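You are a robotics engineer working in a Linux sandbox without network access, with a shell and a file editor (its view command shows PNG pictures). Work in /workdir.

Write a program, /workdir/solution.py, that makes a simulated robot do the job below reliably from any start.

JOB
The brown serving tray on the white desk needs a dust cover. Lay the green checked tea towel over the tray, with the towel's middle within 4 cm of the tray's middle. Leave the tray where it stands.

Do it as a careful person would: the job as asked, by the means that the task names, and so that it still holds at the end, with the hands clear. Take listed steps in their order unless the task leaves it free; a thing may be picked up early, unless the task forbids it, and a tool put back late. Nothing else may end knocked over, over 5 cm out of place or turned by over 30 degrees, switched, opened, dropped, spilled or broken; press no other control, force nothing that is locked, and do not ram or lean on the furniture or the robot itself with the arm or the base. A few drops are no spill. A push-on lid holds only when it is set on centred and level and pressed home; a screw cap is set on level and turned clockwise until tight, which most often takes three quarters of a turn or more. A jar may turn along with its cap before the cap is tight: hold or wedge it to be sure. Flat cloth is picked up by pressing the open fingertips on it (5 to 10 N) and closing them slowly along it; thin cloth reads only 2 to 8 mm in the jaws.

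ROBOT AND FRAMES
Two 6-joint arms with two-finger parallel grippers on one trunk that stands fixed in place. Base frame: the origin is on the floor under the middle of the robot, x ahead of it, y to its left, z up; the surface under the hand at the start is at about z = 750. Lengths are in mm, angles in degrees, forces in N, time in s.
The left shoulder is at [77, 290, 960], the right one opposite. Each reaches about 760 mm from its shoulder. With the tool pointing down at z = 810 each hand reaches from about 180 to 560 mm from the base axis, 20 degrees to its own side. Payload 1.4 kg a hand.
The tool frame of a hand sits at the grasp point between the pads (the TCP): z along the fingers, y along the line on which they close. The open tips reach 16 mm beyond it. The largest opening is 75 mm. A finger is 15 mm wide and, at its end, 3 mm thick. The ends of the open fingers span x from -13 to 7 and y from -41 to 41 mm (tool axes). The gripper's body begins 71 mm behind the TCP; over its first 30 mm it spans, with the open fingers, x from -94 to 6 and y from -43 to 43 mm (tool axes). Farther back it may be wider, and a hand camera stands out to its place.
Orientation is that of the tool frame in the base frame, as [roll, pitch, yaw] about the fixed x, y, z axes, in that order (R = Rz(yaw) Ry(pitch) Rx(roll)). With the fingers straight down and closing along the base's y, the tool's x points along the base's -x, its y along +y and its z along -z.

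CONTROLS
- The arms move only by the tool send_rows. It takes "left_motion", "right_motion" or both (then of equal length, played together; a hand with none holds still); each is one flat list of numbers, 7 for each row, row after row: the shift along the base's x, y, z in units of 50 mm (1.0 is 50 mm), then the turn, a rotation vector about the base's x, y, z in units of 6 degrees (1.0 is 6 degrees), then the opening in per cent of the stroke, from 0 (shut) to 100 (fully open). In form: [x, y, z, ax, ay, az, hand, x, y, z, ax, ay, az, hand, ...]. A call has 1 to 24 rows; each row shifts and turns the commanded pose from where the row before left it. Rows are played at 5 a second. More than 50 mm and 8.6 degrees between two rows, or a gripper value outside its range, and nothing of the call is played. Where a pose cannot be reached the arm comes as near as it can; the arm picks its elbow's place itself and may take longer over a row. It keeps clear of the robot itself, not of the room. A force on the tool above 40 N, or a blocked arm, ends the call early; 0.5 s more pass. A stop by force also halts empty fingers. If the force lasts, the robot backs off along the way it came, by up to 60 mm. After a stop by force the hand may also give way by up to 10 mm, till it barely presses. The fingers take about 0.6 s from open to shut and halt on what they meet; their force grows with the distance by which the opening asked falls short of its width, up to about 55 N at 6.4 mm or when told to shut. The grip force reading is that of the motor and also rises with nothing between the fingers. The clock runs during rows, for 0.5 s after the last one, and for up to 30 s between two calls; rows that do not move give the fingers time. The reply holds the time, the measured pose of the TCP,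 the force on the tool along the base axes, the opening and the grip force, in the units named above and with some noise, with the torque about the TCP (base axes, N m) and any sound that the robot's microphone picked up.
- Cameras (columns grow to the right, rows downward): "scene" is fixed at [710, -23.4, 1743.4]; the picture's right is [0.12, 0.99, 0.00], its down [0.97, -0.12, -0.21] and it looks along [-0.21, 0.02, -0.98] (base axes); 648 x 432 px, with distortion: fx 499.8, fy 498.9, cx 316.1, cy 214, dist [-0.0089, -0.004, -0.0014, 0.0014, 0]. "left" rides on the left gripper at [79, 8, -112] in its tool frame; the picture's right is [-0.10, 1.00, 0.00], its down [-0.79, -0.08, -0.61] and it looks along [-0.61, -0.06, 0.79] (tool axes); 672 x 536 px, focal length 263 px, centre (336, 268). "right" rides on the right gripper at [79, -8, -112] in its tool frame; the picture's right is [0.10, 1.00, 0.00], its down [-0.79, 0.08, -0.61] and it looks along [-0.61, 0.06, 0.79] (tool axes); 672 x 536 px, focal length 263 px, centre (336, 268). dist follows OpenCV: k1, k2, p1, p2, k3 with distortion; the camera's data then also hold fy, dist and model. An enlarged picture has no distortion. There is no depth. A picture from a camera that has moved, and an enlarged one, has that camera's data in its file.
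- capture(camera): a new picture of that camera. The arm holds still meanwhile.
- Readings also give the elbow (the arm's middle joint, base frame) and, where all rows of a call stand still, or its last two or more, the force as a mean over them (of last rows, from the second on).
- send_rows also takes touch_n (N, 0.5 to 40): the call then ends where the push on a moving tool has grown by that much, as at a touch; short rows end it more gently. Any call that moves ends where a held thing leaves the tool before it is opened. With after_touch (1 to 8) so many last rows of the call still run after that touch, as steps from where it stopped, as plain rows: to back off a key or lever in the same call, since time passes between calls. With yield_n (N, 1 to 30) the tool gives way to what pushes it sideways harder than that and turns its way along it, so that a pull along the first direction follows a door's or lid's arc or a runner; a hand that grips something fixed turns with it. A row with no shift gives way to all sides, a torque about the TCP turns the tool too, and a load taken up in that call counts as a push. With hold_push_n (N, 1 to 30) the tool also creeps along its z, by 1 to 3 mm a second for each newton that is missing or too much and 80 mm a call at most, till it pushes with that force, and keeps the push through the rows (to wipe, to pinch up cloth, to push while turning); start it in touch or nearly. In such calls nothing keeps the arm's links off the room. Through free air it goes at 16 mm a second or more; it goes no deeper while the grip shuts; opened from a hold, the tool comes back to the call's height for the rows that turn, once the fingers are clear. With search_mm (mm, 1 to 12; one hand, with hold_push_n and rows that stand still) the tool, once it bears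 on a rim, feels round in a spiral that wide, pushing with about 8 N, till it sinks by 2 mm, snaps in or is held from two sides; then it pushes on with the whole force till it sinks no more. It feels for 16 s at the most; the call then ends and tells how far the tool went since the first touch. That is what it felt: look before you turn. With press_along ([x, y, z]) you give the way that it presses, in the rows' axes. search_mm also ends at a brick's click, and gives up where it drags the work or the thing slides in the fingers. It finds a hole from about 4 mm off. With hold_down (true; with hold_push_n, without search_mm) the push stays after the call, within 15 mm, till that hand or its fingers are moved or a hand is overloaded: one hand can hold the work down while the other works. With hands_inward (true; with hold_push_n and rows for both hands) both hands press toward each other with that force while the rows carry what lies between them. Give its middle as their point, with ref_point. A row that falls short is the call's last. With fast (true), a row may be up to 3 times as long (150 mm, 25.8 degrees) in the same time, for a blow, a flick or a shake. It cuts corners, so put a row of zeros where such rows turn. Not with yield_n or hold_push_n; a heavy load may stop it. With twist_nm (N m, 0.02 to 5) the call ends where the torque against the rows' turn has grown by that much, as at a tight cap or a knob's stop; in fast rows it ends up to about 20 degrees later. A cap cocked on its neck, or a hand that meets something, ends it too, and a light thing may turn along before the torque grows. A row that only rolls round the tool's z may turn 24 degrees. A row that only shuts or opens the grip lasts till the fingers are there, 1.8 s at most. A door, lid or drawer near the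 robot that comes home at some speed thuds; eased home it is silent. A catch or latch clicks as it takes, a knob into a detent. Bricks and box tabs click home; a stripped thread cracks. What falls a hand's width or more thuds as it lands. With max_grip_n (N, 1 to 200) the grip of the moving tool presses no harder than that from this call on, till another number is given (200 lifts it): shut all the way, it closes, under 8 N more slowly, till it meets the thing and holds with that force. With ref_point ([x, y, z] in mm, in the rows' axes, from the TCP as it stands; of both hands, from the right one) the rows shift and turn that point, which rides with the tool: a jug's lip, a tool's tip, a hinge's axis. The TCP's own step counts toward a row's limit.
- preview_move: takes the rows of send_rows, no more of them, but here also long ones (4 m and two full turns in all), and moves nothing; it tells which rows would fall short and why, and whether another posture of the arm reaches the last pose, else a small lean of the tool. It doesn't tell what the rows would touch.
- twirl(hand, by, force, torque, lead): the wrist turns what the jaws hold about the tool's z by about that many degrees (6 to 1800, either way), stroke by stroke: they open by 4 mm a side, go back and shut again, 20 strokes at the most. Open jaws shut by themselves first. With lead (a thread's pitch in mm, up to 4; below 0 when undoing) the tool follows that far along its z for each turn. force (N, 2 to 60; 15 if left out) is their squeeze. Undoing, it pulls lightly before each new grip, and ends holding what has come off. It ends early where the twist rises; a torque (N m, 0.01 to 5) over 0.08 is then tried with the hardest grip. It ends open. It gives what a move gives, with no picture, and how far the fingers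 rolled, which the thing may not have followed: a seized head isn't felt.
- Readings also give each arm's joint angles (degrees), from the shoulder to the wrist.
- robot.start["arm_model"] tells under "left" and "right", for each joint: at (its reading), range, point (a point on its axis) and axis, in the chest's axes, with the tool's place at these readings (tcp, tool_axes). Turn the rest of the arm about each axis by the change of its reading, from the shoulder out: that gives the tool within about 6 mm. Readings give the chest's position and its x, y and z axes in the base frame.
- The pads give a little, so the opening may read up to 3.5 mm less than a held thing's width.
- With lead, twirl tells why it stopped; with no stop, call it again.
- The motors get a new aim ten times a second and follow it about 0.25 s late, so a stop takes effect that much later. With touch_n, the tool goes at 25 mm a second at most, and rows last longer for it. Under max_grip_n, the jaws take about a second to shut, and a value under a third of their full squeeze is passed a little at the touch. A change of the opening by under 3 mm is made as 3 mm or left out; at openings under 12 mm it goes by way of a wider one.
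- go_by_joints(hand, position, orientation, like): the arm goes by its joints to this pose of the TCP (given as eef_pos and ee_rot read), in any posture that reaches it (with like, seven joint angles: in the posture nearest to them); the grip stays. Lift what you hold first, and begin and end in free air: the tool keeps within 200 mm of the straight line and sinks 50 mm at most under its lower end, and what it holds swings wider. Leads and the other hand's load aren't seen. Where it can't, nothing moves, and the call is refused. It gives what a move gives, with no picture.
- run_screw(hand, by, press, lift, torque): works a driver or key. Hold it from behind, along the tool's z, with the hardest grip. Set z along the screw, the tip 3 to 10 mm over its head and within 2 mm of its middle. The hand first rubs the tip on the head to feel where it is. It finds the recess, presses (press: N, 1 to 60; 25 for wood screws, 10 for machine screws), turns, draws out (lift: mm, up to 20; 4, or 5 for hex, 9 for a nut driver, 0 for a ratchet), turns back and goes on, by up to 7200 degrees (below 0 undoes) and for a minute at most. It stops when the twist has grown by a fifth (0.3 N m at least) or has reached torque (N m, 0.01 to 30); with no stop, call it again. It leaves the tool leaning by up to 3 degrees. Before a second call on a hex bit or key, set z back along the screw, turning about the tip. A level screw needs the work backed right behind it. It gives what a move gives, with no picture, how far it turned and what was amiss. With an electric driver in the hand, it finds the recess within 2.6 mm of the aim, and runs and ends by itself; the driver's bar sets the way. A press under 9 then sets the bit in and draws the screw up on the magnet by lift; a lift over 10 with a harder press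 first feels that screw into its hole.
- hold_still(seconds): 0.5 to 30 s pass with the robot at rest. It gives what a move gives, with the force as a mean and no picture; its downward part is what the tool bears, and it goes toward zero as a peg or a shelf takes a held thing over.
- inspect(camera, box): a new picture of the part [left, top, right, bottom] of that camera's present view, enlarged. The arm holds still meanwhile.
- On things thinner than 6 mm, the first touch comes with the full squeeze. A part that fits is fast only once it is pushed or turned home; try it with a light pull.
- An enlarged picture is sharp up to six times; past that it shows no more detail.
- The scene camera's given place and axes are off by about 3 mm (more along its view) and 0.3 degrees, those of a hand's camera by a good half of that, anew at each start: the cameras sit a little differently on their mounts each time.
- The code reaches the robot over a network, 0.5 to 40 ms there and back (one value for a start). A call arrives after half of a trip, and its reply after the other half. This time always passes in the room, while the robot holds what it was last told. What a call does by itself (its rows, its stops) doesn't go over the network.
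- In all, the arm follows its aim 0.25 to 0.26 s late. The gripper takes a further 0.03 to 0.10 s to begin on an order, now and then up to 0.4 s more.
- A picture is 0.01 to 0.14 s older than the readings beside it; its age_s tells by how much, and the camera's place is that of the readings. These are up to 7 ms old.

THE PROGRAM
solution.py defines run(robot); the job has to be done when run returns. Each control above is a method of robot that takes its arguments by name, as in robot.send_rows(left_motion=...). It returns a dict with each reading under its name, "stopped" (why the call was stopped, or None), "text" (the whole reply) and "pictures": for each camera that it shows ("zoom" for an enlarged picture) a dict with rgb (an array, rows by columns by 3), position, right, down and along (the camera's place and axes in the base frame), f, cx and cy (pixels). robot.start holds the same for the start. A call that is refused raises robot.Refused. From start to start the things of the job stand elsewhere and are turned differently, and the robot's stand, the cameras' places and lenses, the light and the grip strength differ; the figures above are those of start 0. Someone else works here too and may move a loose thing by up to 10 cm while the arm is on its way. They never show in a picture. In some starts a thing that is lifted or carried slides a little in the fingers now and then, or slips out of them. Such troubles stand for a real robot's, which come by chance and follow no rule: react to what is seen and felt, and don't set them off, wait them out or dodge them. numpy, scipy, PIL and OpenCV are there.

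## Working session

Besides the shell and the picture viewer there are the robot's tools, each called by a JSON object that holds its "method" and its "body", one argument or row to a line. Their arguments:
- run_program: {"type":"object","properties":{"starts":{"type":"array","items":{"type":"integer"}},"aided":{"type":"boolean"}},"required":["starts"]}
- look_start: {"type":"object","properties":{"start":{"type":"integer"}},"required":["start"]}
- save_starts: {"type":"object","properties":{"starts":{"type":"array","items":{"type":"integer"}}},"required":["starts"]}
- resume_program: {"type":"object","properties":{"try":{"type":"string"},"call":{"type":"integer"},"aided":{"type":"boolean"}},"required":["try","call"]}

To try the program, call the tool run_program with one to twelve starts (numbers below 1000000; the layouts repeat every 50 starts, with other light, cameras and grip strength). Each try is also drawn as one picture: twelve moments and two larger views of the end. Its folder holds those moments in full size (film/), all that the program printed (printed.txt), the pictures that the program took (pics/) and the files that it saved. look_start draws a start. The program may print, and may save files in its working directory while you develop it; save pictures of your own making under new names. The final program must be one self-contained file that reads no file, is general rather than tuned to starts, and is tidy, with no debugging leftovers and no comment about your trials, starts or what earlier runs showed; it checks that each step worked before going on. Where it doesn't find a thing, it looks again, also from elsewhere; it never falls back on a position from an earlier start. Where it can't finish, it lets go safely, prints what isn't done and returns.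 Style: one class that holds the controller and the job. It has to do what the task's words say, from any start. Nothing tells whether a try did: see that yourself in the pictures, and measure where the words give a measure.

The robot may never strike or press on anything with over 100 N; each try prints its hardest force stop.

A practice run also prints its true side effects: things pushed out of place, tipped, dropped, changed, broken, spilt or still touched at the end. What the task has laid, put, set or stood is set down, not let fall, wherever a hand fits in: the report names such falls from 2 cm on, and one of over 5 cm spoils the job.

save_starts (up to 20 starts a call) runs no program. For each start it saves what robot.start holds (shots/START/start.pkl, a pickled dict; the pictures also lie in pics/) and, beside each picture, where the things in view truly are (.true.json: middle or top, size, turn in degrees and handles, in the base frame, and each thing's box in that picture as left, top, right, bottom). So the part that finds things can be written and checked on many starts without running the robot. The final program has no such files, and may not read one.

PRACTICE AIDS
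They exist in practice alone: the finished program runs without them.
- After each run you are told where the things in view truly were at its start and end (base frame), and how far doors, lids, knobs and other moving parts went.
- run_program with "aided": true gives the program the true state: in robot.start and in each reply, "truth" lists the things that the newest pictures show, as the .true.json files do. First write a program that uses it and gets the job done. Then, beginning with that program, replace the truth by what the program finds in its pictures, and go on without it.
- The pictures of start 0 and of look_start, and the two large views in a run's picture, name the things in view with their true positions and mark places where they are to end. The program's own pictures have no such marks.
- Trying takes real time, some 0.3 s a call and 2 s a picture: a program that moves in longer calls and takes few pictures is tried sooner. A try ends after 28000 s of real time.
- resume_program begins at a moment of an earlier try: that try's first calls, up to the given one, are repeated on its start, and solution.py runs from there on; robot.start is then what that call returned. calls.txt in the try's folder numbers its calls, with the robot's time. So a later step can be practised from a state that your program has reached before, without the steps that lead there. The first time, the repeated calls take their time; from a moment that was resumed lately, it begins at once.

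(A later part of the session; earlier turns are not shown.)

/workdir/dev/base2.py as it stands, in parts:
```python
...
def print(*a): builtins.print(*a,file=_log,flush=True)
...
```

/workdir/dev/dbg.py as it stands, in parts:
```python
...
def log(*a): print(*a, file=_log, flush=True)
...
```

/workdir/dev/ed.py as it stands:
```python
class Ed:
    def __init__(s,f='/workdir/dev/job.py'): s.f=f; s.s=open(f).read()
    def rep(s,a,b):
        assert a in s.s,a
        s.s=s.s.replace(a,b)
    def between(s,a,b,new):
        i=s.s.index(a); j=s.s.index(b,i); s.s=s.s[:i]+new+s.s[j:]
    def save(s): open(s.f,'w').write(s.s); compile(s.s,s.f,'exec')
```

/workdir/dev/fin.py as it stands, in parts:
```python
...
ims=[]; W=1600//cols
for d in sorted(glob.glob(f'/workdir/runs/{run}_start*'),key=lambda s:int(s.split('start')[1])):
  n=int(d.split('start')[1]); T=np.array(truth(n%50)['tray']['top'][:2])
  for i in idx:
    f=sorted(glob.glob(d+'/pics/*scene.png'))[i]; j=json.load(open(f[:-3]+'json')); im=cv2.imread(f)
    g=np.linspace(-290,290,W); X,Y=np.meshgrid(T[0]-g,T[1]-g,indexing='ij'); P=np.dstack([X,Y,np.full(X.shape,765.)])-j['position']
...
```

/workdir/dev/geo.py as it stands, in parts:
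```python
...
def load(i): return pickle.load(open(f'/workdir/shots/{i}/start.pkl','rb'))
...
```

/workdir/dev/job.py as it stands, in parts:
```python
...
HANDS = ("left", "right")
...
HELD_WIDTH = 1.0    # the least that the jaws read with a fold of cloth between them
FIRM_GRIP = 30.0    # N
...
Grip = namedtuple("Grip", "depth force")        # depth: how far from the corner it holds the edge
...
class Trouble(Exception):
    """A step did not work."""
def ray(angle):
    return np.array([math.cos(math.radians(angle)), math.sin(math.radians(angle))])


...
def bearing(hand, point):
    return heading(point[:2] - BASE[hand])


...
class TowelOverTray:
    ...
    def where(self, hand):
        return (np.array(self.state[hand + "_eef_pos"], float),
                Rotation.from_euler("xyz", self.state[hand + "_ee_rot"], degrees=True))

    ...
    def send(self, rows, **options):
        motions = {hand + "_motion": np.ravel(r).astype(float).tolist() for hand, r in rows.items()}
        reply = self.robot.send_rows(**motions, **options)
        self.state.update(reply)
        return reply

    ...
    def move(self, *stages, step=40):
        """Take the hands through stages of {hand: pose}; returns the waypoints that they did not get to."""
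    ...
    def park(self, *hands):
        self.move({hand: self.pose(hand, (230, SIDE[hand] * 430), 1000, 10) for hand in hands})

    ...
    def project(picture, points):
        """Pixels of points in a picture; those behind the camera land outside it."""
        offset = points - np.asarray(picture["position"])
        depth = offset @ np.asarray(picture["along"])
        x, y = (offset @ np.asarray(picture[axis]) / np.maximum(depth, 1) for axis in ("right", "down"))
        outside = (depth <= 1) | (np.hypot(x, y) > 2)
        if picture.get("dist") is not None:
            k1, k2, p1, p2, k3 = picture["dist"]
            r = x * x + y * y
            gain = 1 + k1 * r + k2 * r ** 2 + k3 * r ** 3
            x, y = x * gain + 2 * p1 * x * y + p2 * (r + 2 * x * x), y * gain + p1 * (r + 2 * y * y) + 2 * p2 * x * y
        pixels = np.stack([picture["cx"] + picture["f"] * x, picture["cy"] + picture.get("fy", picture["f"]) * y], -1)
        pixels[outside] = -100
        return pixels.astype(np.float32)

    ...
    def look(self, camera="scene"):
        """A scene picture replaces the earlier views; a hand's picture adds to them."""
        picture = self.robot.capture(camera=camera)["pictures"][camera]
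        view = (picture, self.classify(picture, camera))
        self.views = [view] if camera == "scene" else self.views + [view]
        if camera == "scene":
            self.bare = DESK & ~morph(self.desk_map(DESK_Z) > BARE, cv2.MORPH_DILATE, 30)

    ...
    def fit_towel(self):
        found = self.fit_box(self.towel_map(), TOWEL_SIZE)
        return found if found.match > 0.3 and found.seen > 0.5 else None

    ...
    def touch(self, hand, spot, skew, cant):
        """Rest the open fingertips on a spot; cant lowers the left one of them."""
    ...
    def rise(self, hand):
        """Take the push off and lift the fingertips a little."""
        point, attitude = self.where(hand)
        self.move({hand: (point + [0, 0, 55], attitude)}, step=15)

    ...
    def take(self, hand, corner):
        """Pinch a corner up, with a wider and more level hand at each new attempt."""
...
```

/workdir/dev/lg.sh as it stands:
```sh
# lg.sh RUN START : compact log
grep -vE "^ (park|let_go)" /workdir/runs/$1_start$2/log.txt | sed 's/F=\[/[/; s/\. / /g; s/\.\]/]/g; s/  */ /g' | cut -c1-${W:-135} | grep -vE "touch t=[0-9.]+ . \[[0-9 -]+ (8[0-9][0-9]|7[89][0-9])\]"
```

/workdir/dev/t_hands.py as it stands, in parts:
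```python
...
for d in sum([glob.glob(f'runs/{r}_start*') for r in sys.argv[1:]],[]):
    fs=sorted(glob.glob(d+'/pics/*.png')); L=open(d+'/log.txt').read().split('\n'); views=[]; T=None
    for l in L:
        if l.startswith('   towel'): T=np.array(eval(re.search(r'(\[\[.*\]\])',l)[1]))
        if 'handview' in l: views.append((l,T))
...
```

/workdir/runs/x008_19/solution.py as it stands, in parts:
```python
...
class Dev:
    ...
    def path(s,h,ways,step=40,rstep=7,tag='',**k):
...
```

View /workdir/pics/m.png

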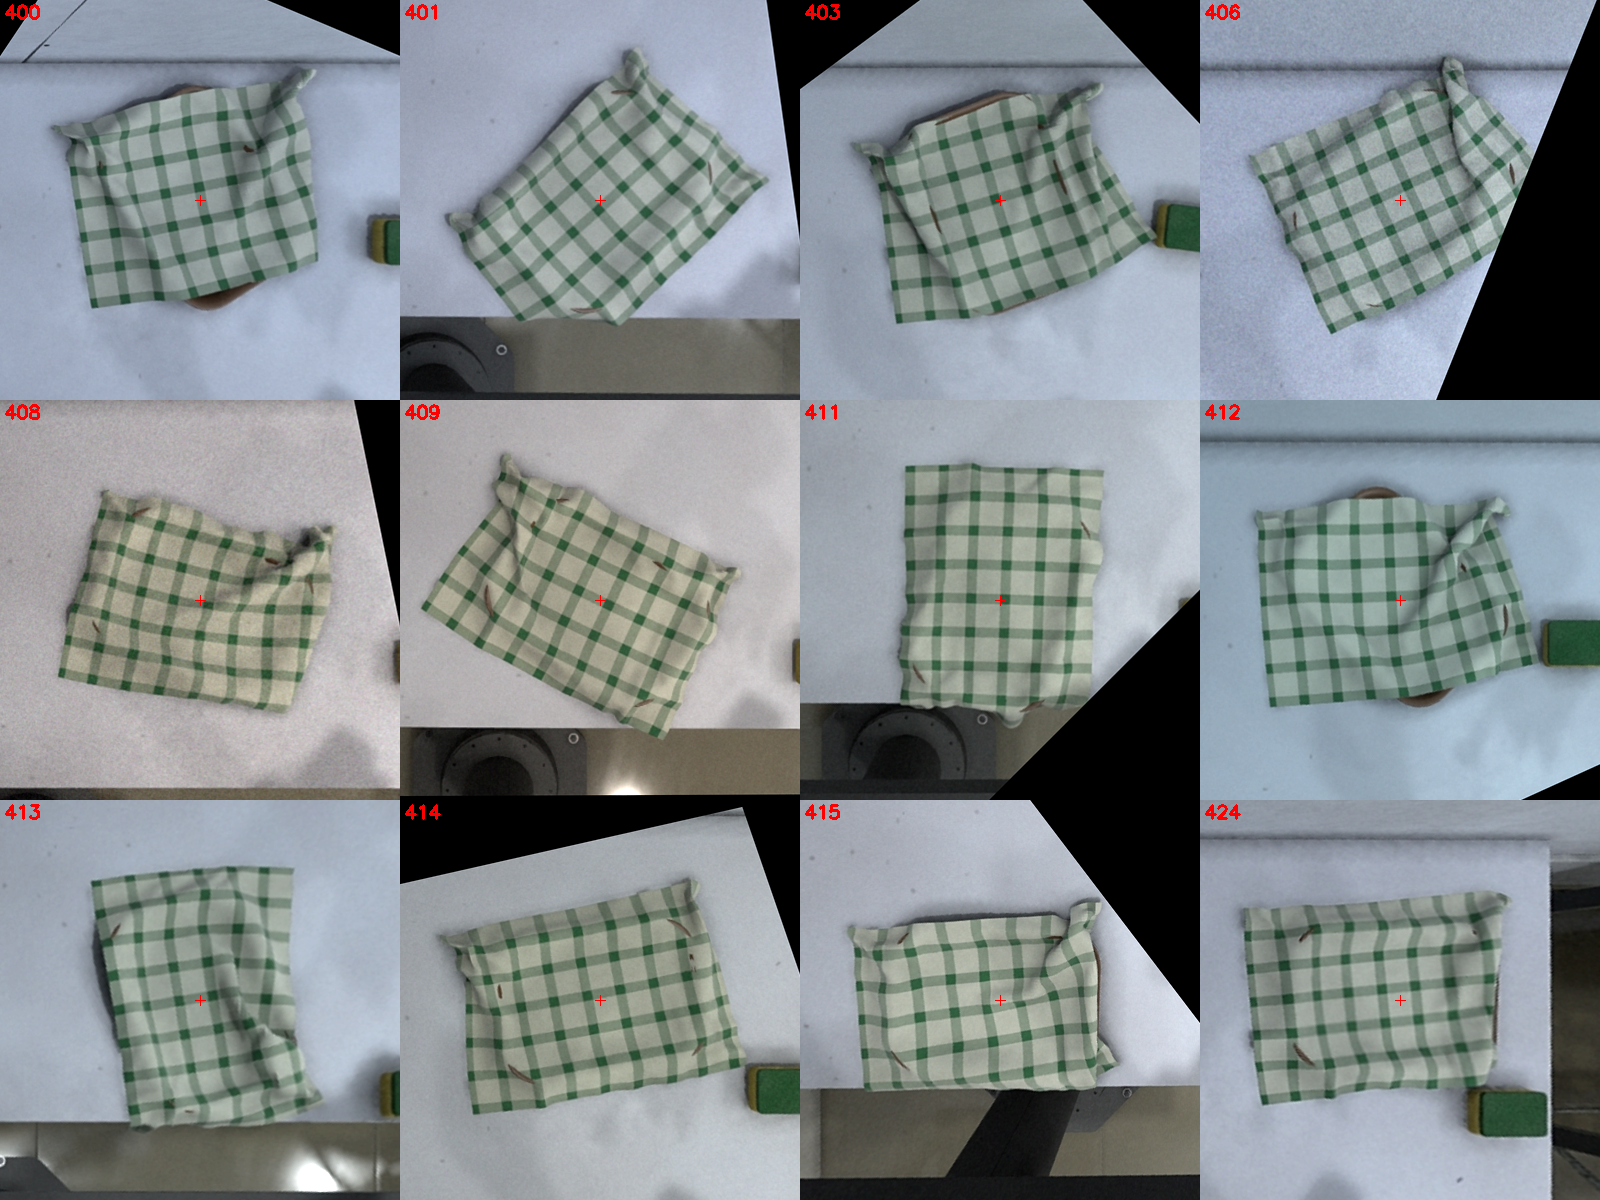

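```bash
cd /workdir; grep -A1 -E "SHUT.*gf=([0-9]|[0-2][0-9])\.[0-9] " runs/041_start*/log.txt | cut -c1-140; bash dev/lg.sh 041 406 | sed -n 12,50p | cut -c1-150
```

```text
runs/041_start403/log.txt:SHUT t=38.8 r [366.  49. 764.]  F=[ 1.  1. 11.] w=5.1 gf=11.9 tilt=26 J7=2
runs/041_start403/log.txt- rise t=40.1 r [350.  32. 784.] err=[-17. -17. -34.] F=[ 4.  5. -2.] w=4.8 gf=9.8 tilt=21 J7=2
--
runs/041_start406/log.txt:SHUT t=67.3 l [572.  97. 766.]  F=[ 2.  0. 10.] w=0.0 gf=1.5 tilt=26 J7=-10
runs/041_start406/log.txt-  handview left [605. 100.] 514 guess [590.   87.5] 510 miss [ 1.8 18.4] z 751
--
runs/041_start408/log.txt:SHUT t=35.5 r [379.  56. 766.]  F=[ 0.  1. 10.] w=6.7 gf=13.3 tilt=27 J7=2
runs/041_start408/log.txt- rise t=36.8 r [362.  40. 785.] err=[-18. -17. -36.] F=[ 2.  2. -2.] w=6.7 gf=12.8 tilt=22 J7=2
--
runs/041_start409/log.txt:SHUT t=34.9 r [405. 113. 772.]  F=[ 2.  3. 10.] w=6.7 gf=12.5 tilt=24 J7=1
runs/041_start409/log.txt- rise t=36.2 r [393. 102. 782.] err=[-12. -11. -46.] F=[-1. -1. -4.] w=6.7 gf=11.3 tilt=20 J7=0
--
runs/041_start412/log.txt:SHUT t=35.4 r [413. 154. 769.]  F=[ 2.  3. 11.] w=6.1 gf=11.3 tilt=28 J7=4
runs/041_start412/log.txt- rise t=36.7 r [397. 140. 773.] err=[-16. -15. -51.] F=[ 2.  5. -2.] w=5.9 gf=11.4 tilt=23 J7=4
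--
runs/041_start412/log.txt:SHUT t=105.3 l [530.  89. 762.]  F=[ 2. -0. 11.] w=6.5 gf=16.5 tilt=26 J7=10
runs/041_start412/log.txt- rise t=107.2 l [498. 104. 771.] err=[-31.  15. -45.] F=[ 3. -0. -3.] w=2.2 gf=53.9 tilt=19 J7=10
--
runs/041_start413/log.txt:SHUT t=37.7 r [357. 163. 774.]  F=[ 2.  2. 11.] w=5.0 gf=9.3 tilt=25 J7=9
runs/041_start413/log.txt- rise t=39.0 r [342. 139. 777.] err=[-15. -23. -52.] F=[ 2.  3. -2.] w=5.0 gf=8.9 tilt=19 J7=8
 touch t=26.7 r [362 44 764] err=[3 3 2] [ 0 -0 4] w=41.0 gf=0.0 tilt=21 J7=0
 handview right [337.5 25 ] 400 guess [342.5 22.5] 408 miss [-1.1 0.2] z 749
PRESS t=31.5 r [371 54 762] [ 0 1 10] w=2.2 gf=53.8 tilt=25 J7=0
SHUT t=31.5 r [371 54 762] [ 0 1 10] w=2.2 gf=53.8 tilt=25 J7=0
 rise t=32.8 r [353 39 782] err=[-18 -14 -35] [-1 -0 -2] w=2.2 gf=54.3 tilt=20 J7=0
 draw_near t=40.7 l [347 353 796] err=[ 1 -0 4] [ 1 -1 1] w=2.2 gf=53.9 tilt=1 J7=-1
 draw_near t=40.7 r [356 116 808] err=[ 1 6 16] [-1 0 1] w=2.2 gf=53.7 tilt=22 J7=0
 make_room t=47.7 r [352 36 808] err=[ -3 -5 -15] [ 3 5 -3] w=2.2 gf=54.2 tilt=45 J7=-0
corner [587.5 75 ] 506 guess [588 71] 498 
 touch t=53.6 l [557 93 768] err=[ 3 -3 5] [ 4 -2 6] w=41.0 gf=0.0 tilt=21 J7=-11
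 handview left [590 87.5] 514 guess [587.5 75 ] 506 miss [2.8 9.5] z 752
 rise t=55.0 l [544 98 800] err=[-12 5 -23] [-0 1 -2] w=41.0 gf=0.0 tilt=18 J7=-11
 touch t=57.5 l [563 102 769] err=[ 6 -3 6] [ 2 -0 3] w=41.0 gf=0.6 tilt=21 J7=-11
 handview left [590 87.5] 510 guess [590 87.5] 514 miss [-2.5 2.4] z 753
PRESS t=67.3 l [572 97 766] [ 2 0 10] w=0.0 gf=1.5 tilt=26 J7=-10
SHUT t=67.3 l [572 97 766] [ 2 0 10] w=0.0 gf=1.5 tilt=26 J7=-10
 handview left [605 100] 514 guess [590 87.5] 510 miss [ 1.8 18.4] z 751
 rise t=68.8 l [546 110 769] err=[-25 12 -52] [ 5 -2 -2] w=0.0 gf=0.3 tilt=20 J7=-10
corner [610 87.5] 514 guess [588 75] 506 
 touch t=82.0 l [578 104 769] err=[ 5 -2 7] [ 8 -3 4] w=44.8 gf=0.0 tilt=22 J7=-5
 handview left [607.5 97.5] 514 guess [610 87.5] 514 miss [-0.2 9.6] z 754
 rise t=83.4 l [568 108 799] err=[-10 4 -26] [-6 2 -2] w=45.0 gf=0.0 tilt=19 J7=-5
 touch t=85.7 l [575 116 769] err=[ 4 -1 7] [-1 -1 2] w=44.8 gf=0.0 tilt=22 J7=-5
 handview left [610 100] 518 guess [607.5 97.5] 514 miss [ 4 -1.9] z 754
PRESS t=92.9 l [586 114 766] [ 2 0 10] w=0.0 gf=34.8 tilt=27 J7=-5
SHUT t=92.9 l [586 114 766] [ 2 0 10] w=0.0 gf=34.8 tilt=27 J7=-5
 handview left [612.5 75 ] 514 guess [610 100] 518 miss [ -5.3 -22.7] z 751
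 rise t=94.3 l [555 124 770] err=[-31 10 -51] [11 -4 -3] w=0.0 gf=34.4 tilt=21 J7=-5
corner [612.5 62.5] 506 guess [610 88] 514 
 touch t=107.6 l [578 84 769] err=[ 4 -3 6] [ 7 -2 4] w=52.9 gf=0.1 tilt=23 J7=-11
 handview left [612.5 77.5] 514 guess [612.5 62.5] 506 miss [4.1 8.6] z 753
 rise t=109.1 l [568 89 798] err=[-10 4 -26] [-1 0 -2] w=52.9 gf=0.0 tilt=20 J7=-11
 touch t=111.8 l [577 96 769] err=[ 4 -2 6] [ 7 -3 4] w=52.9 gf=0.1 tilt=21 J7=-10
 handview left [612.5 75 ] 510 guess [612.5 77.5] 514 miss [ 6.1 -4.1] z 753
PRESS t=117.8 l [584 92 766] [ 2 -1 10] w=0.0 gf=41.8 tilt=25 J7=-10
SHUT t=117.8 l [584 92 766] [ 2 -1 10] w=0.0 gf=41.8 tilt=25 J7=-10
 handview left [632.5 100 ] 518 guess [612.5 75 ] 510 miss [16 21.4] z 751
 rise t=119.3 l [557 104 769] err=[-27 12 -52] [-2 1 -1] w=0.0 gf=41.6 tilt=18 J7=-10
corner [635 85] 514 guess [612 62] 506 
```

```bash
cd /workdir; cat > dev/g2.py <<'EOF'
class X(Dbg):
    def variant(s,h,v):
        way = np.array([*(-0.4 * ray(bearing(h, s.where(h)[0]))), -1]); way=(way/norm(way)).tolist()
        op=[55]*2+list(range(55,19,-5))
        if v=='C': op+=[0]*5
        if v=='D': op+=[15,10]+[0]*5
        if v=='G': op+=[14,8]+[0]*5
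        if v=='F': op+=[15,10]
        out=[]
        def note(t0): L=s.state; out.append(f"{L['clock']-t0:.0f}s,{L[h+'_width']},{L[h+'_finger_force']:.0f}")
        t0=s.state['clock']
        s.send({h:[[0]*6+[o] for o in op]},hold_push_n=7,press_along=way)
        s.opening[h]=0
        if v=='F': s.send({h:[0]*7})
        note(t0)
        for _ in range(3):
            if s.state[h+'_finger_force']>30: break
            t0=s.state['clock']
            s.send({h:[[0]*6+[o] for o in [20,20]+([] if v=='C' else [15,10])+[0]*5]}); note(t0)
        return '>'.join(out)
    def run(s):
        s.park(*HANDS); s.look(); t=s.fit_towel(); k=int(abs(s.state['right_elbow'][2])*10)
        spots=[('right',u,-110) for u in (-175,-140)]+[('left',u,v) for u,v in ((-180,110),(-180,30),(-100,110),(-100,30))]
        for i,(h,u,v) in enumerate(spots+spots):
            if i in (2,6,8):
                s.park(*HANDS)
            if i==6: s.look(); t=s.fit_towel() or t
            spot=t.place+u*ray(t.angle)+v*ray(t.angle+90)
            var='CDGF'[(i+k)%4]
            s.opening[h]=55
            s.touch(h,spot,0,0)
            a=s.variant(h,var)
            s.opening[h]=55; s.send({h:[0]*6+[55]}); s.rise(h); s.rise(h)
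            log('VAR',var,h[0]+a)
EOF
cat dev/job.py dev/dbg.py dev/g2.py > solution.py
```

```text
(no output)
```

{"method": "run_program", "body": {
  "starts": [400,403,406,408,409,412,413,414]
}}

```text
start 400: the program ran to its end; ended at 199 s after 97 calls; force stops 0; side effects: none; picture: runs/042_start400/film.png
truly, at the start (base frame, mm): tea towel middle [550.0, 221.0, 751.0], its own corners [[337.0, 357.0, 752.0], [350.0, 62.0, 751.0], [766.0, 85.0, 754.0], [748.0, 382.0, 752.0]], 99% lying open; tray top [655.0, -194.0, 754.0], turned -147.0 degrees; serving tray middle [655.0, -194.0, 761.0], turned -147.0 degrees
truly, at the end (base frame, mm): tea towel middle [524.0, 231.0, 752.0], its own corners [[335.0, 386.0, 751.0], [303.0, 116.0, 751.0], [712.0, 60.0, 754.0], [744.0, 356.0, 752.0]], 96% lying open; tray top [655.0, -194.0, 754.0], turned -147.0 degrees; sponge middle [591.0, -500.0, 766.0]

start 403: the program ran to its end; ended at 195 s after 97 calls; force stops 0; side effects: none; picture: runs/042_start403/film.png
truly, at the start (base frame, mm): tea towel middle [550.0, 171.0, 751.0], its own corners [[337.0, 307.0, 752.0], [350.0, 12.0, 751.0], [766.0, 35.0, 754.0], [748.0, 332.0, 752.0]], 99% lying open; tray top [653.0, -265.0, 754.0], turned 21.0 degrees
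truly, at the end (base frame, mm): tea towel middle [546.0, 180.0, 752.0], its own corners [[343.0, 323.0, 759.0], [336.0, 49.0, 751.0], [750.0, 26.0, 754.0], [754.0, 324.0, 752.0]], 97% lying open; tray top [653.0, -265.0, 754.0], turned 21.0 degrees

start 406: the program ran to its end; ended at 199 s after 97 calls; force stops 0; side effects: none; picture: runs/042_start406/film.png
truly, at the start (base frame, mm): tea towel middle [550.0, 171.0, 751.0], its own corners [[337.0, 307.0, 752.0], [350.0, 12.0, 751.0], [766.0, 35.0, 754.0], [748.0, 332.0, 752.0]], 99% lying open; tray top [663.0, -342.0, 754.0], turned -48.0 degrees
truly, at the end (base frame, mm): tea towel middle [543.0, 173.0, 752.0], its own corners [[339.0, 314.0, 752.0], [336.0, 42.0, 752.0], [749.0, 22.0, 754.0], [746.0, 320.0, 752.0]], 95% lying open; tray top [663.0, -342.0, 754.0], turned -48.0 degrees; sponge middle [450.0, -632.0, 766.0]

start 408: the program ran to its end; ended at 187 s after 95 calls; force stops 0; side effects: none; picture: runs/042_start408/film.png
truly, at the start (base frame, mm): tea towel middle [550.0, 171.0, 751.0], its own corners [[337.0, 307.0, 752.0], [350.0, 12.0, 751.0], [766.0, 35.0, 754.0], [748.0, 332.0, 752.0]], 99% lying open; tray top [538.0, -172.0, 754.0], turned -113.0 degrees; serving tray middle [538.0, -172.0, 761.0], turned -113.0 degrees
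truly, at the end (base frame, mm): tea towel middle [542.0, 178.0, 752.0], its own corners [[334.0, 315.0, 751.0], [333.0, 49.0, 751.0], [745.0, 24.0, 754.0], [749.0, 323.0, 752.0]], 97% lying open; tray top [538.0, -172.0, 754.0], turned -113.0 degrees; sponge middle [450.0, -518.0, 766.0]; serving tray middle [538.0, -172.0, 761.0], turned -113.0 degrees

start 409: the program ran to its end; ended at 181 s after 95 calls; force stops 0; side effects: none; picture: runs/042_start409/film.png
truly, at the start (base frame, mm): tea towel middle [600.0, 221.0, 751.0], its own corners [[387.0, 357.0, 752.0], [400.0, 62.0, 751.0], [816.0, 85.0, 754.0], [798.0, 381.0, 752.0]], 99% lying open; tray top [502.0, -156.0, 754.0], turned 56.0 degrees; serving tray middle [502.0, -156.0, 761.0], turned 56.0 degrees; sponge middle [414.0, -500.0, 766.0]
truly, at the end (base frame, mm): tea towel middle [560.0, 217.0, 752.0], its own corners [[360.0, 368.0, 751.0], [346.0, 86.0, 752.0], [758.0, 55.0, 754.0], [774.0, 353.0, 752.0]], 98% lying open; tray top [502.0, -156.0, 754.0], turned 56.0 degrees; sponge middle [414.0, -500.0, 766.0]; serving tray middle [502.0, -156.0, 761.0], turned 56.0 degrees

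start 412: the program ran to its end; ended at 182 s after 94 calls; force stops 0; side effects: none; picture: runs/042_start412/film.png
truly, at the start (base frame, mm): tea towel middle [600.0, 271.0, 751.0], its own corners [[387.0, 407.0, 752.0], [400.0, 112.0, 751.0], [816.0, 135.0, 754.0], [798.0, 431.0, 752.0]], 99% lying open; tray top [673.0, -188.0, 754.0], turned -135.0 degrees
truly, at the end (base frame, mm): tea towel middle [566.0, 274.0, 752.0], its own corners [[363.0, 417.0, 751.0], [358.0, 137.0, 751.0], [769.0, 119.0, 754.0], [774.0, 417.0, 752.0]], 97% lying open; tray top [673.0, -188.0, 754.0], turned -135.0 degrees; sponge middle [606.0, -450.0, 766.0]

start 413: the program ran to its end; ended at 239 s after 100 calls; force stops 0; side effects: none; picture: runs/042_start413/film.png
truly, at the start (base frame, mm): tea towel middle [550.0, 271.0, 751.0], its own corners [[337.0, 407.0, 752.0], [350.0, 112.0, 751.0], [766.0, 135.0, 754.0], [748.0, 432.0, 752.0]], 99% lying open; tray top [439.0, -135.0, 754.0], turned 21.0 degrees; serving tray middle [439.0, -135.0, 761.0], turned 21.0 degrees; sponge middle [303.0, -450.0, 766.0]
truly, at the end (base frame, mm): tea towel middle [512.0, 258.0, 752.0], its own corners [[304.0, 386.0, 751.0], [308.0, 117.0, 751.0], [720.0, 111.0, 754.0], [713.0, 410.0, 752.0]], 96% lying open; tray top [439.0, -135.0, 754.0], turned 21.0 degrees; sponge middle [303.0, -450.0, 766.0]; serving tray middle [439.0, -135.0, 761.0], turned 21.0 degrees

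start 414: the program ran to its end; ended at 214 s after 97 calls; force stops 0; side effects: none; picture: runs/042_start414/film.png
truly, at the start (base frame, mm): tea towel middle [600.0, 221.0, 751.0], its own corners [[387.0, 357.0, 752.0], [400.0, 62.0, 751.0], [816.0, 85.0, 754.0], [798.0, 381.0, 752.0]], 99% lying open; tray top [630.0, -271.0, 754.0], turned 99.0 degrees; serving tray middle [630.0, -271.0, 761.0], turned 99.0 degrees
truly, at the end (base frame, mm): tea towel middle [563.0, 211.0, 752.0], its own corners [[351.0, 344.0, 751.0], [358.0, 64.0, 751.0], [774.0, 67.0, 754.0], [763.0, 365.0, 752.0]], 98% lying open; tray top [630.0, -271.0, 754.0], turned 99.0 degrees; sponge middle [500.0, -543.0, 766.0]
```

```bash
cd /workdir; cat runs/042_start*/log.txt | grep VAR | sort -s -k2,2 | awk '{if ($2!=p) printf "\n%s: ", $2; p=$2; printf "%s ", $3}'
```

```text
C: r5s,1.9,55 l9s,7.6,15>7s,7.6,14>7s,7.6,13>3s,1.9,55 l6s,1.9,55 l5s,2.0,43 r4s,1.7,49 l9s,4.4,7>2s,1.7,50 r7s,2.0,54 l5s,2.0,54 l5s,2.0,54 r5s,1.7,54 l4s,2.0,54 l5s,2.0,54 r5s,1.9,58 l9s,6.7,21>2s,2.2,58 l5s,1.9,59 l5s,2.0,54 r5s,1.8,54 l5s,2.0,54 r5s,1.6,53 l4s,1.6,53 l9s,7.0,17>7s,7.0,15>3s,2.2,53 l10s,2.6,6>2s,2.1,58 r5s,1.3,58 l4s,2.1,58 
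D: l4s,1.9,55 r4s,1.8,55 l6s,2.2,45 r4s,0.0,39 l6s,2.0,28>3s,1.7,50 l6s,2.0,43 r10s,4.5,7>7s,3.8,10>3s,2.0,54 l5s,1.8,54 l5s,2.0,53 l5s,2.0,54 r6s,2.3,37 l6s,2.0,49 r4s,1.9,58 l6s,1.9,58 l9s,7.0,10>3s,2.2,39 r6s,2.2,37 l6s,2.2,44 l4s,2.0,54 r10s,6.2,10>8s,3.8,14>3s,1.9,53 l5s,2.2,40 l4s,1.9,53 r9s,0.0,13>3s,0.0,44 l6s,1.8,58 l15s,2.3,38 
F: r5s,1.6,34 l4s,1.9,48 l5s,2.2,35 l5s,2.0,38 r11s,1.7,30>8s,1.7,30>3s,1.7,34 l4s,1.7,32 l5s,2.2,36 r6s,2.2,45 l10s,2.3,36 r6s,2.3,52 l6s,2.0,50 l5s,2.0,54 l4s,2.2,40 r5s,2.2,37 l6s,1.9,48 l10s,2.0,47 r5s,2.0,35 l5s,2.0,54 l5s,2.1,44 r10s,2.4,9>8s,1.9,44 l6s,2.2,38 l5s,2.1,47 r11s,0.0,16>3s,0.0,38 l5s,1.8,58 
G: l9s,4.3,12>7s,1.9,55 r6s,2.1,55 l6s,1.9,55 r4s,1.7,50 l6s,1.7,50 l6s,2.0,50 l5s,1.8,54 r10s,2.9,7>3s,2.3,54 l5s,6.8,0>3s,2.2,54 l6s,2.0,54 r6s,2.0,54 l10s,6.7,9>6s,15.4,0>3s,2.0,50 l4s,2.2,58 r6s,2.2,58 l6s,1.9,58 r6s,2.0,54 l5s,2.0,54 l10s,2.7,9>3s,2.2,54 l14s,2.6,11>3s,2.2,30 r9s,2.2,17>8s,2.2,38 l6s,1.8,53 r5s,0.0,39 l10s,4.2,13>3s,2.1,58 l10s,2.1,58 
```

```bash
cd /workdir; cat > dev/p7.py <<'EOF'
import sys; sys.path.insert(0,'dev')
from ed import Ed
e=Ed()
e.between("        openings = [self.opening[hand]] * 2 +","    def take(",'''        closing = [self.opening[hand]] * 2 + list(range(self.opening[hand], 19, -5)) + [0] * 5
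        self.set_jaws([hand], closing, hold_push_n=7, press_along=(way / norm(way)).tolist())
        for _ in range(4):
            if self.state[hand + "_finger_force"] > FIRM_GRIP:
                break
            self.set_jaws([hand], [20] * 2 + [0] * 5)
        return self.pinches(hand)

''')
e.rep('''                    if self.state[hand + "_width"] > HELD_WIDTH and self.state[hand + "_finger_force"] > FIRM_GRIP:
''','''                    if self.pinches(hand):
''')
e.rep('''    def holds(self, hand):''','''    def set_jaws(self, hands, openings, **options):
        """Take the jaws through a series of openings while the arms stand still."""
        self.opening.update({hand: openings[-1] for hand in hands})
        self.send({hand: [[0] * 6 + [opening] for opening in openings] for hand in hands}, **options)

    def pinches(self, hand):
        return self.state[hand + "_width"] > HELD_WIDTH and self.state[hand + "_finger_force"] > FIRM_GRIP

    def holds(self, hand):''')
e.rep('''        self.send({hand: [[0] * 6 + [opening] for opening in (20, 35, 45, 45)] for hand in hands})
        self.opening.update({hand: 45 for hand in hands})
''','''        self.set_jaws(hands, (20, 35, 45, 45))
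''')
e.rep("FIRM_GRIP = 30.0    # N","FIRM_GRIP = 30.0    # jaws that push less, in N, have stalled on their way")
e.rep("cant += np.clip(dragged / 4, -4, 4)","cant += np.clip(dragged / 4, -4, 4) / (attempt + 1)")
e.rep('''Grip(depth, max(self.state[hand + "_finger_force"], 48))''','''Grip(depth, self.state[hand + "_finger_force"])''')
e.save()
EOF
python3 dev/p7.py
grep -c TRAYMOVED runs/0[234]*/log.txt | grep -v ":0"; cat runs/036*/log.txt runs/041*/log.txt | grep -E "^ (hang|carry|put_down|tow)" | grep -o -E " w=[0-9.]+" | sort | uniq -c | tr '\n' ' '
cat > dev/s1.py <<'EOF'
class X(Dbg):
    slipped=False
    def carry(s,plan):
        if not s.slipped:
            s.slipped=True; h=HANDS[int(abs(s.robot.start['right_elbow'][2])*10)%2]
            s.set_jaws([h],[30]*4); p,R=s.where(h); s.holding.pop(h); s.move({h:(p-40*R.as_matrix()[:,2],R)}); log('SLIP',h)
            raise Trouble('simulated slip')
        super().carry(plan)
EOF
cat dev/job.py dev/dbg.py dev/s1.py > solution.py
```

```text
      1  w=0.0       5  w=1.1      15  w=1.3      10  w=1.4      15  w=1.6      14  w=1.7       5  w=1.8      15  w=1.9      37  w=2.0      48  w=2.1      83  w=2.2      65  w=2.3       3  w=2.4      13  w=2.5      13  w=2.6       3  w=5.5       2  w=5.8 
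```

{"method": "run_program", "body": {
  "starts": [417,418,419,421,425,426,427,428],
  "aided": true
}}

```text
start 417: the program ran to its end; ended at 239 s after 128 calls; force stops 0; side effects: none; picture: runs/043_start417/film.png
truly, at the start (base frame, mm): tea towel middle [600.0, 221.0, 751.0], its own corners [[387.0, 357.0, 752.0], [400.0, 62.0, 751.0], [816.0, 85.0, 754.0], [798.0, 381.0, 752.0]], 99% lying open; tray top [473.0, -154.0, 754.0], turned -26.0 degrees; serving tray middle [473.0, -154.0, 761.0], turned -26.0 degrees; sponge middle [441.0, -500.0, 766.0]
truly, at the end (base frame, mm): tea towel middle [488.0, -120.0, 768.0], its own corners [[678.0, -58.0, 759.0], [640.0, -281.0, 751.0], [418.0, 20.0, 769.0], [280.0, -13.0, 730.0]], 47% lying open; tray top [473.0, -154.0, 754.0], turned -26.0 degrees; sponge middle [441.0, -500.0, 766.0]; serving tray middle [473.0, -154.0, 761.0], turned -26.0 degrees
Setback: simulated slip.
Setback: the towel's middle is 32 mm from the tray's and 59% of the tray is covered.
Setback: the towel was not found.
Setback: the towel was not found.
Not done: the towel does not lie over the tray as asked.

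start 418: the program ran to its end; ended at 239 s after 135 calls; force stops 0; side effects: none; picture: runs/043_start418/film.png
truly, at the start (base frame, mm): tea towel middle [550.0, 221.0, 751.0], its own corners [[337.0, 357.0, 752.0], [350.0, 62.0, 751.0], [766.0, 85.0, 754.0], [748.0, 382.0, 752.0]], 99% lying open; tray top [531.0, -376.0, 754.0], turned 39.0 degrees; serving tray middle [531.0, -376.0, 761.0], turned 39.0 degrees
truly, at the end (base frame, mm): tea towel middle [544.0, -317.0, 764.0], its own corners [[657.0, -517.0, 751.0], [538.0, -436.0, 759.0], [367.0, -149.0, 764.0], [633.0, -141.0, 756.0]], 51% lying open; tray top [531.0, -376.0, 754.0], turned 39.0 degrees; sponge middle [450.0, -624.0, 766.0]; serving tray middle [531.0, -376.0, 761.0], turned 39.0 degrees
Setback: simulated slip.
Setback: the towel's middle is 76 mm from the tray's and 54% of the tray is covered.
Setback: the towel was not found.
Setback: the towel was not found.
Not done: the towel does not lie over the tray as asked.

start 419: the program ran to its end; ended at 243 s after 137 calls; force stops 0; side effects: none; picture: runs/043_start419/film.png
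truly, at the start (base frame, mm): tea towel middle [550.0, 171.0, 751.0], its own corners [[337.0, 307.0, 752.0], [350.0, 12.0, 751.0], [766.0, 35.0, 754.0], [748.0, 332.0, 752.0]], 99% lying open; tray top [693.0, -185.0, 754.0], turned -17.0 degrees
truly, at the end (base frame, mm): tea towel middle [700.0, -139.0, 768.0], its own corners [[846.0, -264.0, 765.0], [703.0, -253.0, 755.0], [728.0, 72.0, 752.0], [574.0, -88.0, 751.0]], 36% lying open; tray top [693.0, -185.0, 754.0], turned -17.0 degrees; sponge middle [526.0, -550.0, 766.0]
Setback: simulated slip.
Setback: the towel's middle is 65 mm from the tray's and 53% of the tray is covered.
Setback: the towel was not found.
Setback: the towel was not found.
Not done: the towel does not lie over the tray as asked.

start 421: the program ran to its end; ended at 219 s after 126 calls; force stops 0; side effects: none; picture: runs/043_start421/film.png
truly, at the start (base frame, mm): tea towel middle [500.0, 221.0, 751.0], its own corners [[287.0, 357.0, 752.0], [300.0, 62.0, 751.0], [716.0, 85.0, 754.0], [698.0, 382.0, 752.0]], 99% lying open; tray top [556.0, -239.0, 754.0], turned -58.0 degrees; serving tray middle [556.0, -239.0, 761.0], turned -58.0 degrees; sponge middle [524.0, -500.0, 766.0]
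truly, at the end (base frame, mm): tea towel middle [657.0, -200.0, 767.0], its own corners [[798.0, -377.0, 756.0], [754.0, -313.0, 751.0], [699.0, -21.0, 751.0], [481.0, -160.0, 763.0]], 39% lying open; tray top [556.0, -239.0, 754.0], turned -58.0 degrees; sponge middle [524.0, -500.0, 766.0]; serving tray middle [556.0, -239.0, 761.0], turned -58.0 degrees
Setback: simulated slip.
Setback: the towel's middle is 113 mm from the tray's and 37% of the tray is covered.
Setback: the towel was not found.
Setback: the towel was not found.
Not done: the towel does not lie over the tray as asked.

start 425: the program ran to its end; ended at 197 s after 108 calls; force stops 0; side effects: none; picture: runs/043_start425/film.png
truly, at the start (base frame, mm): tea towel middle [550.0, 221.0, 751.0], its own corners [[337.0, 357.0, 752.0], [350.0, 62.0, 751.0], [766.0, 85.0, 754.0], [748.0, 382.0, 752.0]], 99% lying open; tray top [477.0, -95.0, 754.0], turned -164.0 degrees; serving tray middle [477.0, -95.0, 761.0], turned -164.0 degrees
truly, at the end (base frame, mm): tea towel middle [473.0, -132.0, 763.0], its own corners [[634.0, -42.0, 761.0], [470.0, 46.0, 756.0], [327.0, -292.0, 751.0], [321.0, -99.0, 783.0]], 48% lying open; tray top [477.0, -95.0, 754.0], turned -164.0 degrees; sponge middle [371.0, -500.0, 766.0]
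Setback: simulated slip.
Setback: the towel's middle is 68 mm from the tray's and 76% of the tray is covered.
Setback: the towel was not found.
Setback: the towel was not found.
Not done: the towel does not lie over the tray as asked.

start 426: the program ran to its end; ended at 224 s after 122 calls; force stops 0; side effects: none; picture: runs/043_start426/film.png
truly, at the start (base frame, mm): tea towel middle [550.0, 221.0, 751.0], its own corners [[337.0, 357.0, 752.0], [350.0, 62.0, 751.0], [766.0, 85.0, 754.0], [748.0, 382.0, 752.0]], 99% lying open; tray top [457.0, -195.0, 754.0], turned 116.0 degrees; serving tray middle [457.0, -195.0, 761.0], turned 116.0 degrees
truly, at the end (base frame, mm): tea towel middle [496.0, -154.0, 766.0], its own corners [[483.0, -361.0, 758.0], [633.0, -230.0, 753.0], [376.0, 24.0, 781.0], [599.0, -51.0, 756.0]], 38% lying open; tray top [457.0, -195.0, 754.0], turned 116.0 degrees; sponge middle [450.0, -578.0, 766.0]; serving tray middle [457.0, -195.0, 761.0], turned 116.0 degrees
Setback: simulated slip.
Setback: the towel's middle is 53 mm from the tray's and 45% of the tray is covered.
Setback: the towel was not found.
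Setback: the towel was not found.
Not done: the towel does not lie over the tray as asked.

start 427: the program ran to its end; ended at 216 s after 120 calls; force stops 0; side effects: none; picture: runs/043_start427/film.png
truly, at the start (base frame, mm): tea towel middle [600.0, 271.0, 751.0], its own corners [[387.0, 407.0, 752.0], [400.0, 112.0, 751.0], [816.0, 135.0, 754.0], [798.0, 432.0, 752.0]], 99% lying open; tray top [550.0, -217.0, 754.0], turned -34.0 degrees; serving tray middle [550.0, -217.0, 761.0], turned -34.0 degrees
truly, at the end (base frame, mm): tea towel middle [599.0, -228.0, 767.0], its own corners [[586.0, -430.0, 783.0], [592.0, -285.0, 764.0], [495.0, -49.0, 802.0], [713.0, -87.0, 752.0]], 45% lying open; tray top [550.0, -217.0, 754.0], turned -33.0 degrees; sponge middle [557.0, -450.0, 766.0]
Setback: simulated slip.
Setback: the towel's middle is 36 mm from the tray's and 63% of the tray is covered.
Setback: the towel was not found.
Setback: the towel was not found.
Not done: the towel does not lie over the tray as asked.

start 428: the program ran to its end; ended at 224 s after 121 calls; force stops 0; side effects: none; picture: runs/043_start428/film.png
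truly, at the start (base frame, mm): tea towel middle [500.0, 271.0, 751.0], its own corners [[287.0, 407.0, 752.0], [300.0, 112.0, 751.0], [716.0, 135.0, 754.0], [698.0, 432.0, 752.0]], 99% lying open; tray top [404.0, -258.0, 754.0], turned 112.0 degrees; serving tray middle [404.0, -258.0, 761.0], turned 112.0 degrees
truly, at the end (base frame, mm): tea towel middle [472.0, -198.0, 768.0], its own corners [[654.0, -246.0, 753.0], [416.0, -398.0, 759.0], [524.0, -80.0, 756.0], [345.0, -30.0, 761.0]], 42% lying open; tray top [404.0, -258.0, 754.0], turned 112.0 degrees; serving tray middle [404.0, -258.0, 761.0], turned 112.0 degrees; sponge middle [400.0, -616.0, 766.0]
Setback: simulated slip.
Setback: the towel's middle is 86 mm from the tray's and 34% of the tray is covered.
Setback: the towel was not found.
Setback: the towel was not found.
Not done: the towel does not lie over the tray as asked.
```

```bash
cd /workdir; cat > dev/after.py <<'EOF'
# top view of the first scene picture after the n-th trail, with true corners
import sys,glob,json,cv2,numpy as np,re,ast
run=sys.argv[1]; key=sys.argv[2] if len(sys.argv)>2 else ' trail'; ims=[]
for d in sorted(glob.glob(f'/workdir/runs/{run}_start*')):
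  L=open(d+'/log.txt').read().split('\n'); ks=[i for i,l in enumerate(L) if l.startswith(key)]
  if not ks: continue
  k=ks[0]; t=float(re.search(r't=([\d.]+)',L[k]).group(1))
  tl=next(l for l in L[k:] if l.startswith('   towel')); C=np.array(ast.literal_eval(re.search(r'\[\[.*\]\]',tl).group(0)))
  fs=sorted(glob.glob(d+'/pics/*scene.png'))
  ns=len([l for l in L[:k] if l.startswith('   towel')])
  caps=[l.split() for l in open(d+'/calls.txt') if 'capture' in l]; n=len([c for c in caps if float(c[1])<t-0.01])
  f=sorted(glob.glob(d+'/pics/*.png'))[3+n]; j=json.load(open(f[:-3]+'json')); im=cv2.imread(f)
  X,Y=np.meshgrid(np.linspace(850,200,325),np.linspace(500,-300,400),indexing='ij'); P=np.dstack([X,Y,np.full(X.shape,755.)])-j['position']
  dep=P@np.array(j['along']); u=j['cx']+j['f']*(P@np.array(j['right']))/dep; v=j['cy']+j.get('fy',j['f'])*(P@np.array(j['down']))/dep
  o=cv2.remap(im,u.astype('f4'),v.astype('f4'),cv2.INTER_CUBIC); o=cv2.convertScaleAbs(o,alpha=190/max(np.percentile(o,90),1))
  for i,c in enumerate(C): cv2.putText(o,str(i),(int((500-c[1])/2)-5,int((850-c[0])/2)+5),0,.6,(0,0,255),2)
  cv2.putText(o,d[-3:]+' '+tl[-9:],(4,18),0,.5,(255,0,0),2); ims.append(o); print(d[-3:],L[k][:45],tl)
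while len(ims)%4: ims.append(np.zeros_like(ims[0]))
cv2.imwrite('/workdir/pics/m.png',np.vstack([np.hstack(ims[i:i+4]) for i in range(0,len(ims),4)]))
EOF
python3 dev/after.py 043; for s in 417 418 421 425; do grep -A14 "^ trail" runs/043_start$s/log.txt | grep -m1 touch | cut -c1-50; done
```

```text
417  trail t=107.0 r [ 487. -241.  805.] err=[ 3.    towel [507, -80, 766] [[449, -75, 769], [483, -272, 796], [599, -41, 757], [504, 145, 752]] open 0.38
418  trail t=98.4 l [434. 397. 805.] err=[-1. -3.    towel [429, 304, 760] [[415, 93, 751], [479, 166, 780], [461, 430, 795], [452, 376, 751]] open 0.31
419  trail t=110.6 l [442. 396. 804.] err=[-0. -4    towel [403, 247, 760] [[441, 45, 754], [447, 221, 751], [471, 408, 799], [428, 370, 751]] open 0.4
421  trail t=109.1 l [383. 397. 803.] err=[-2. -3    towel [349, 297, 761] [[365, 85, 751], [424, 175, 754], [411, 423, 794], [328, 373, 751]] open 0.36
425  trail t=70.2 l [439. 395. 802.] err=[-1. -5.    towel [504, 278, 758] [[411, 394, 794], [425, 311, 751], [475, 56, 751], [381, 247, 752]] open 0.37
426  trail t=98.2 l [437. 400. 805.] err=[ 2. -0.    towel [435, 241, 758] [[462, 50, 751], [494, 160, 751], [442, 394, 799], [447, 330, 751]] open 0.34
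427  trail t=93.2 l [479. 398. 806.] err=[-1. -2.    towel [458, 269, 756] [[476, 37, 751], [532, 118, 754], [514, 409, 793], [488, 362, 751]] open 0.37
428  trail t=90.8 r [ 386. -240.  806.] err=[-1.     towel [377, -91, 764] [[419, -173, 755], [392, -267, 778], [477, 56, 755], [413, 121, 758]] open 0.4
 touch t=112.2 l [573.  95. 832.] err=[3. 1. 7.] F
 touch t=105.2 r [420. 116. 829.] err=[ 3. -1.  4.
 touch t=115.9 r [353. 116. 832.] err=[ 2. -2.  6.
 touch t=76.3 r [541.  89. 834.] err=[ 4. -0.  9.]
```

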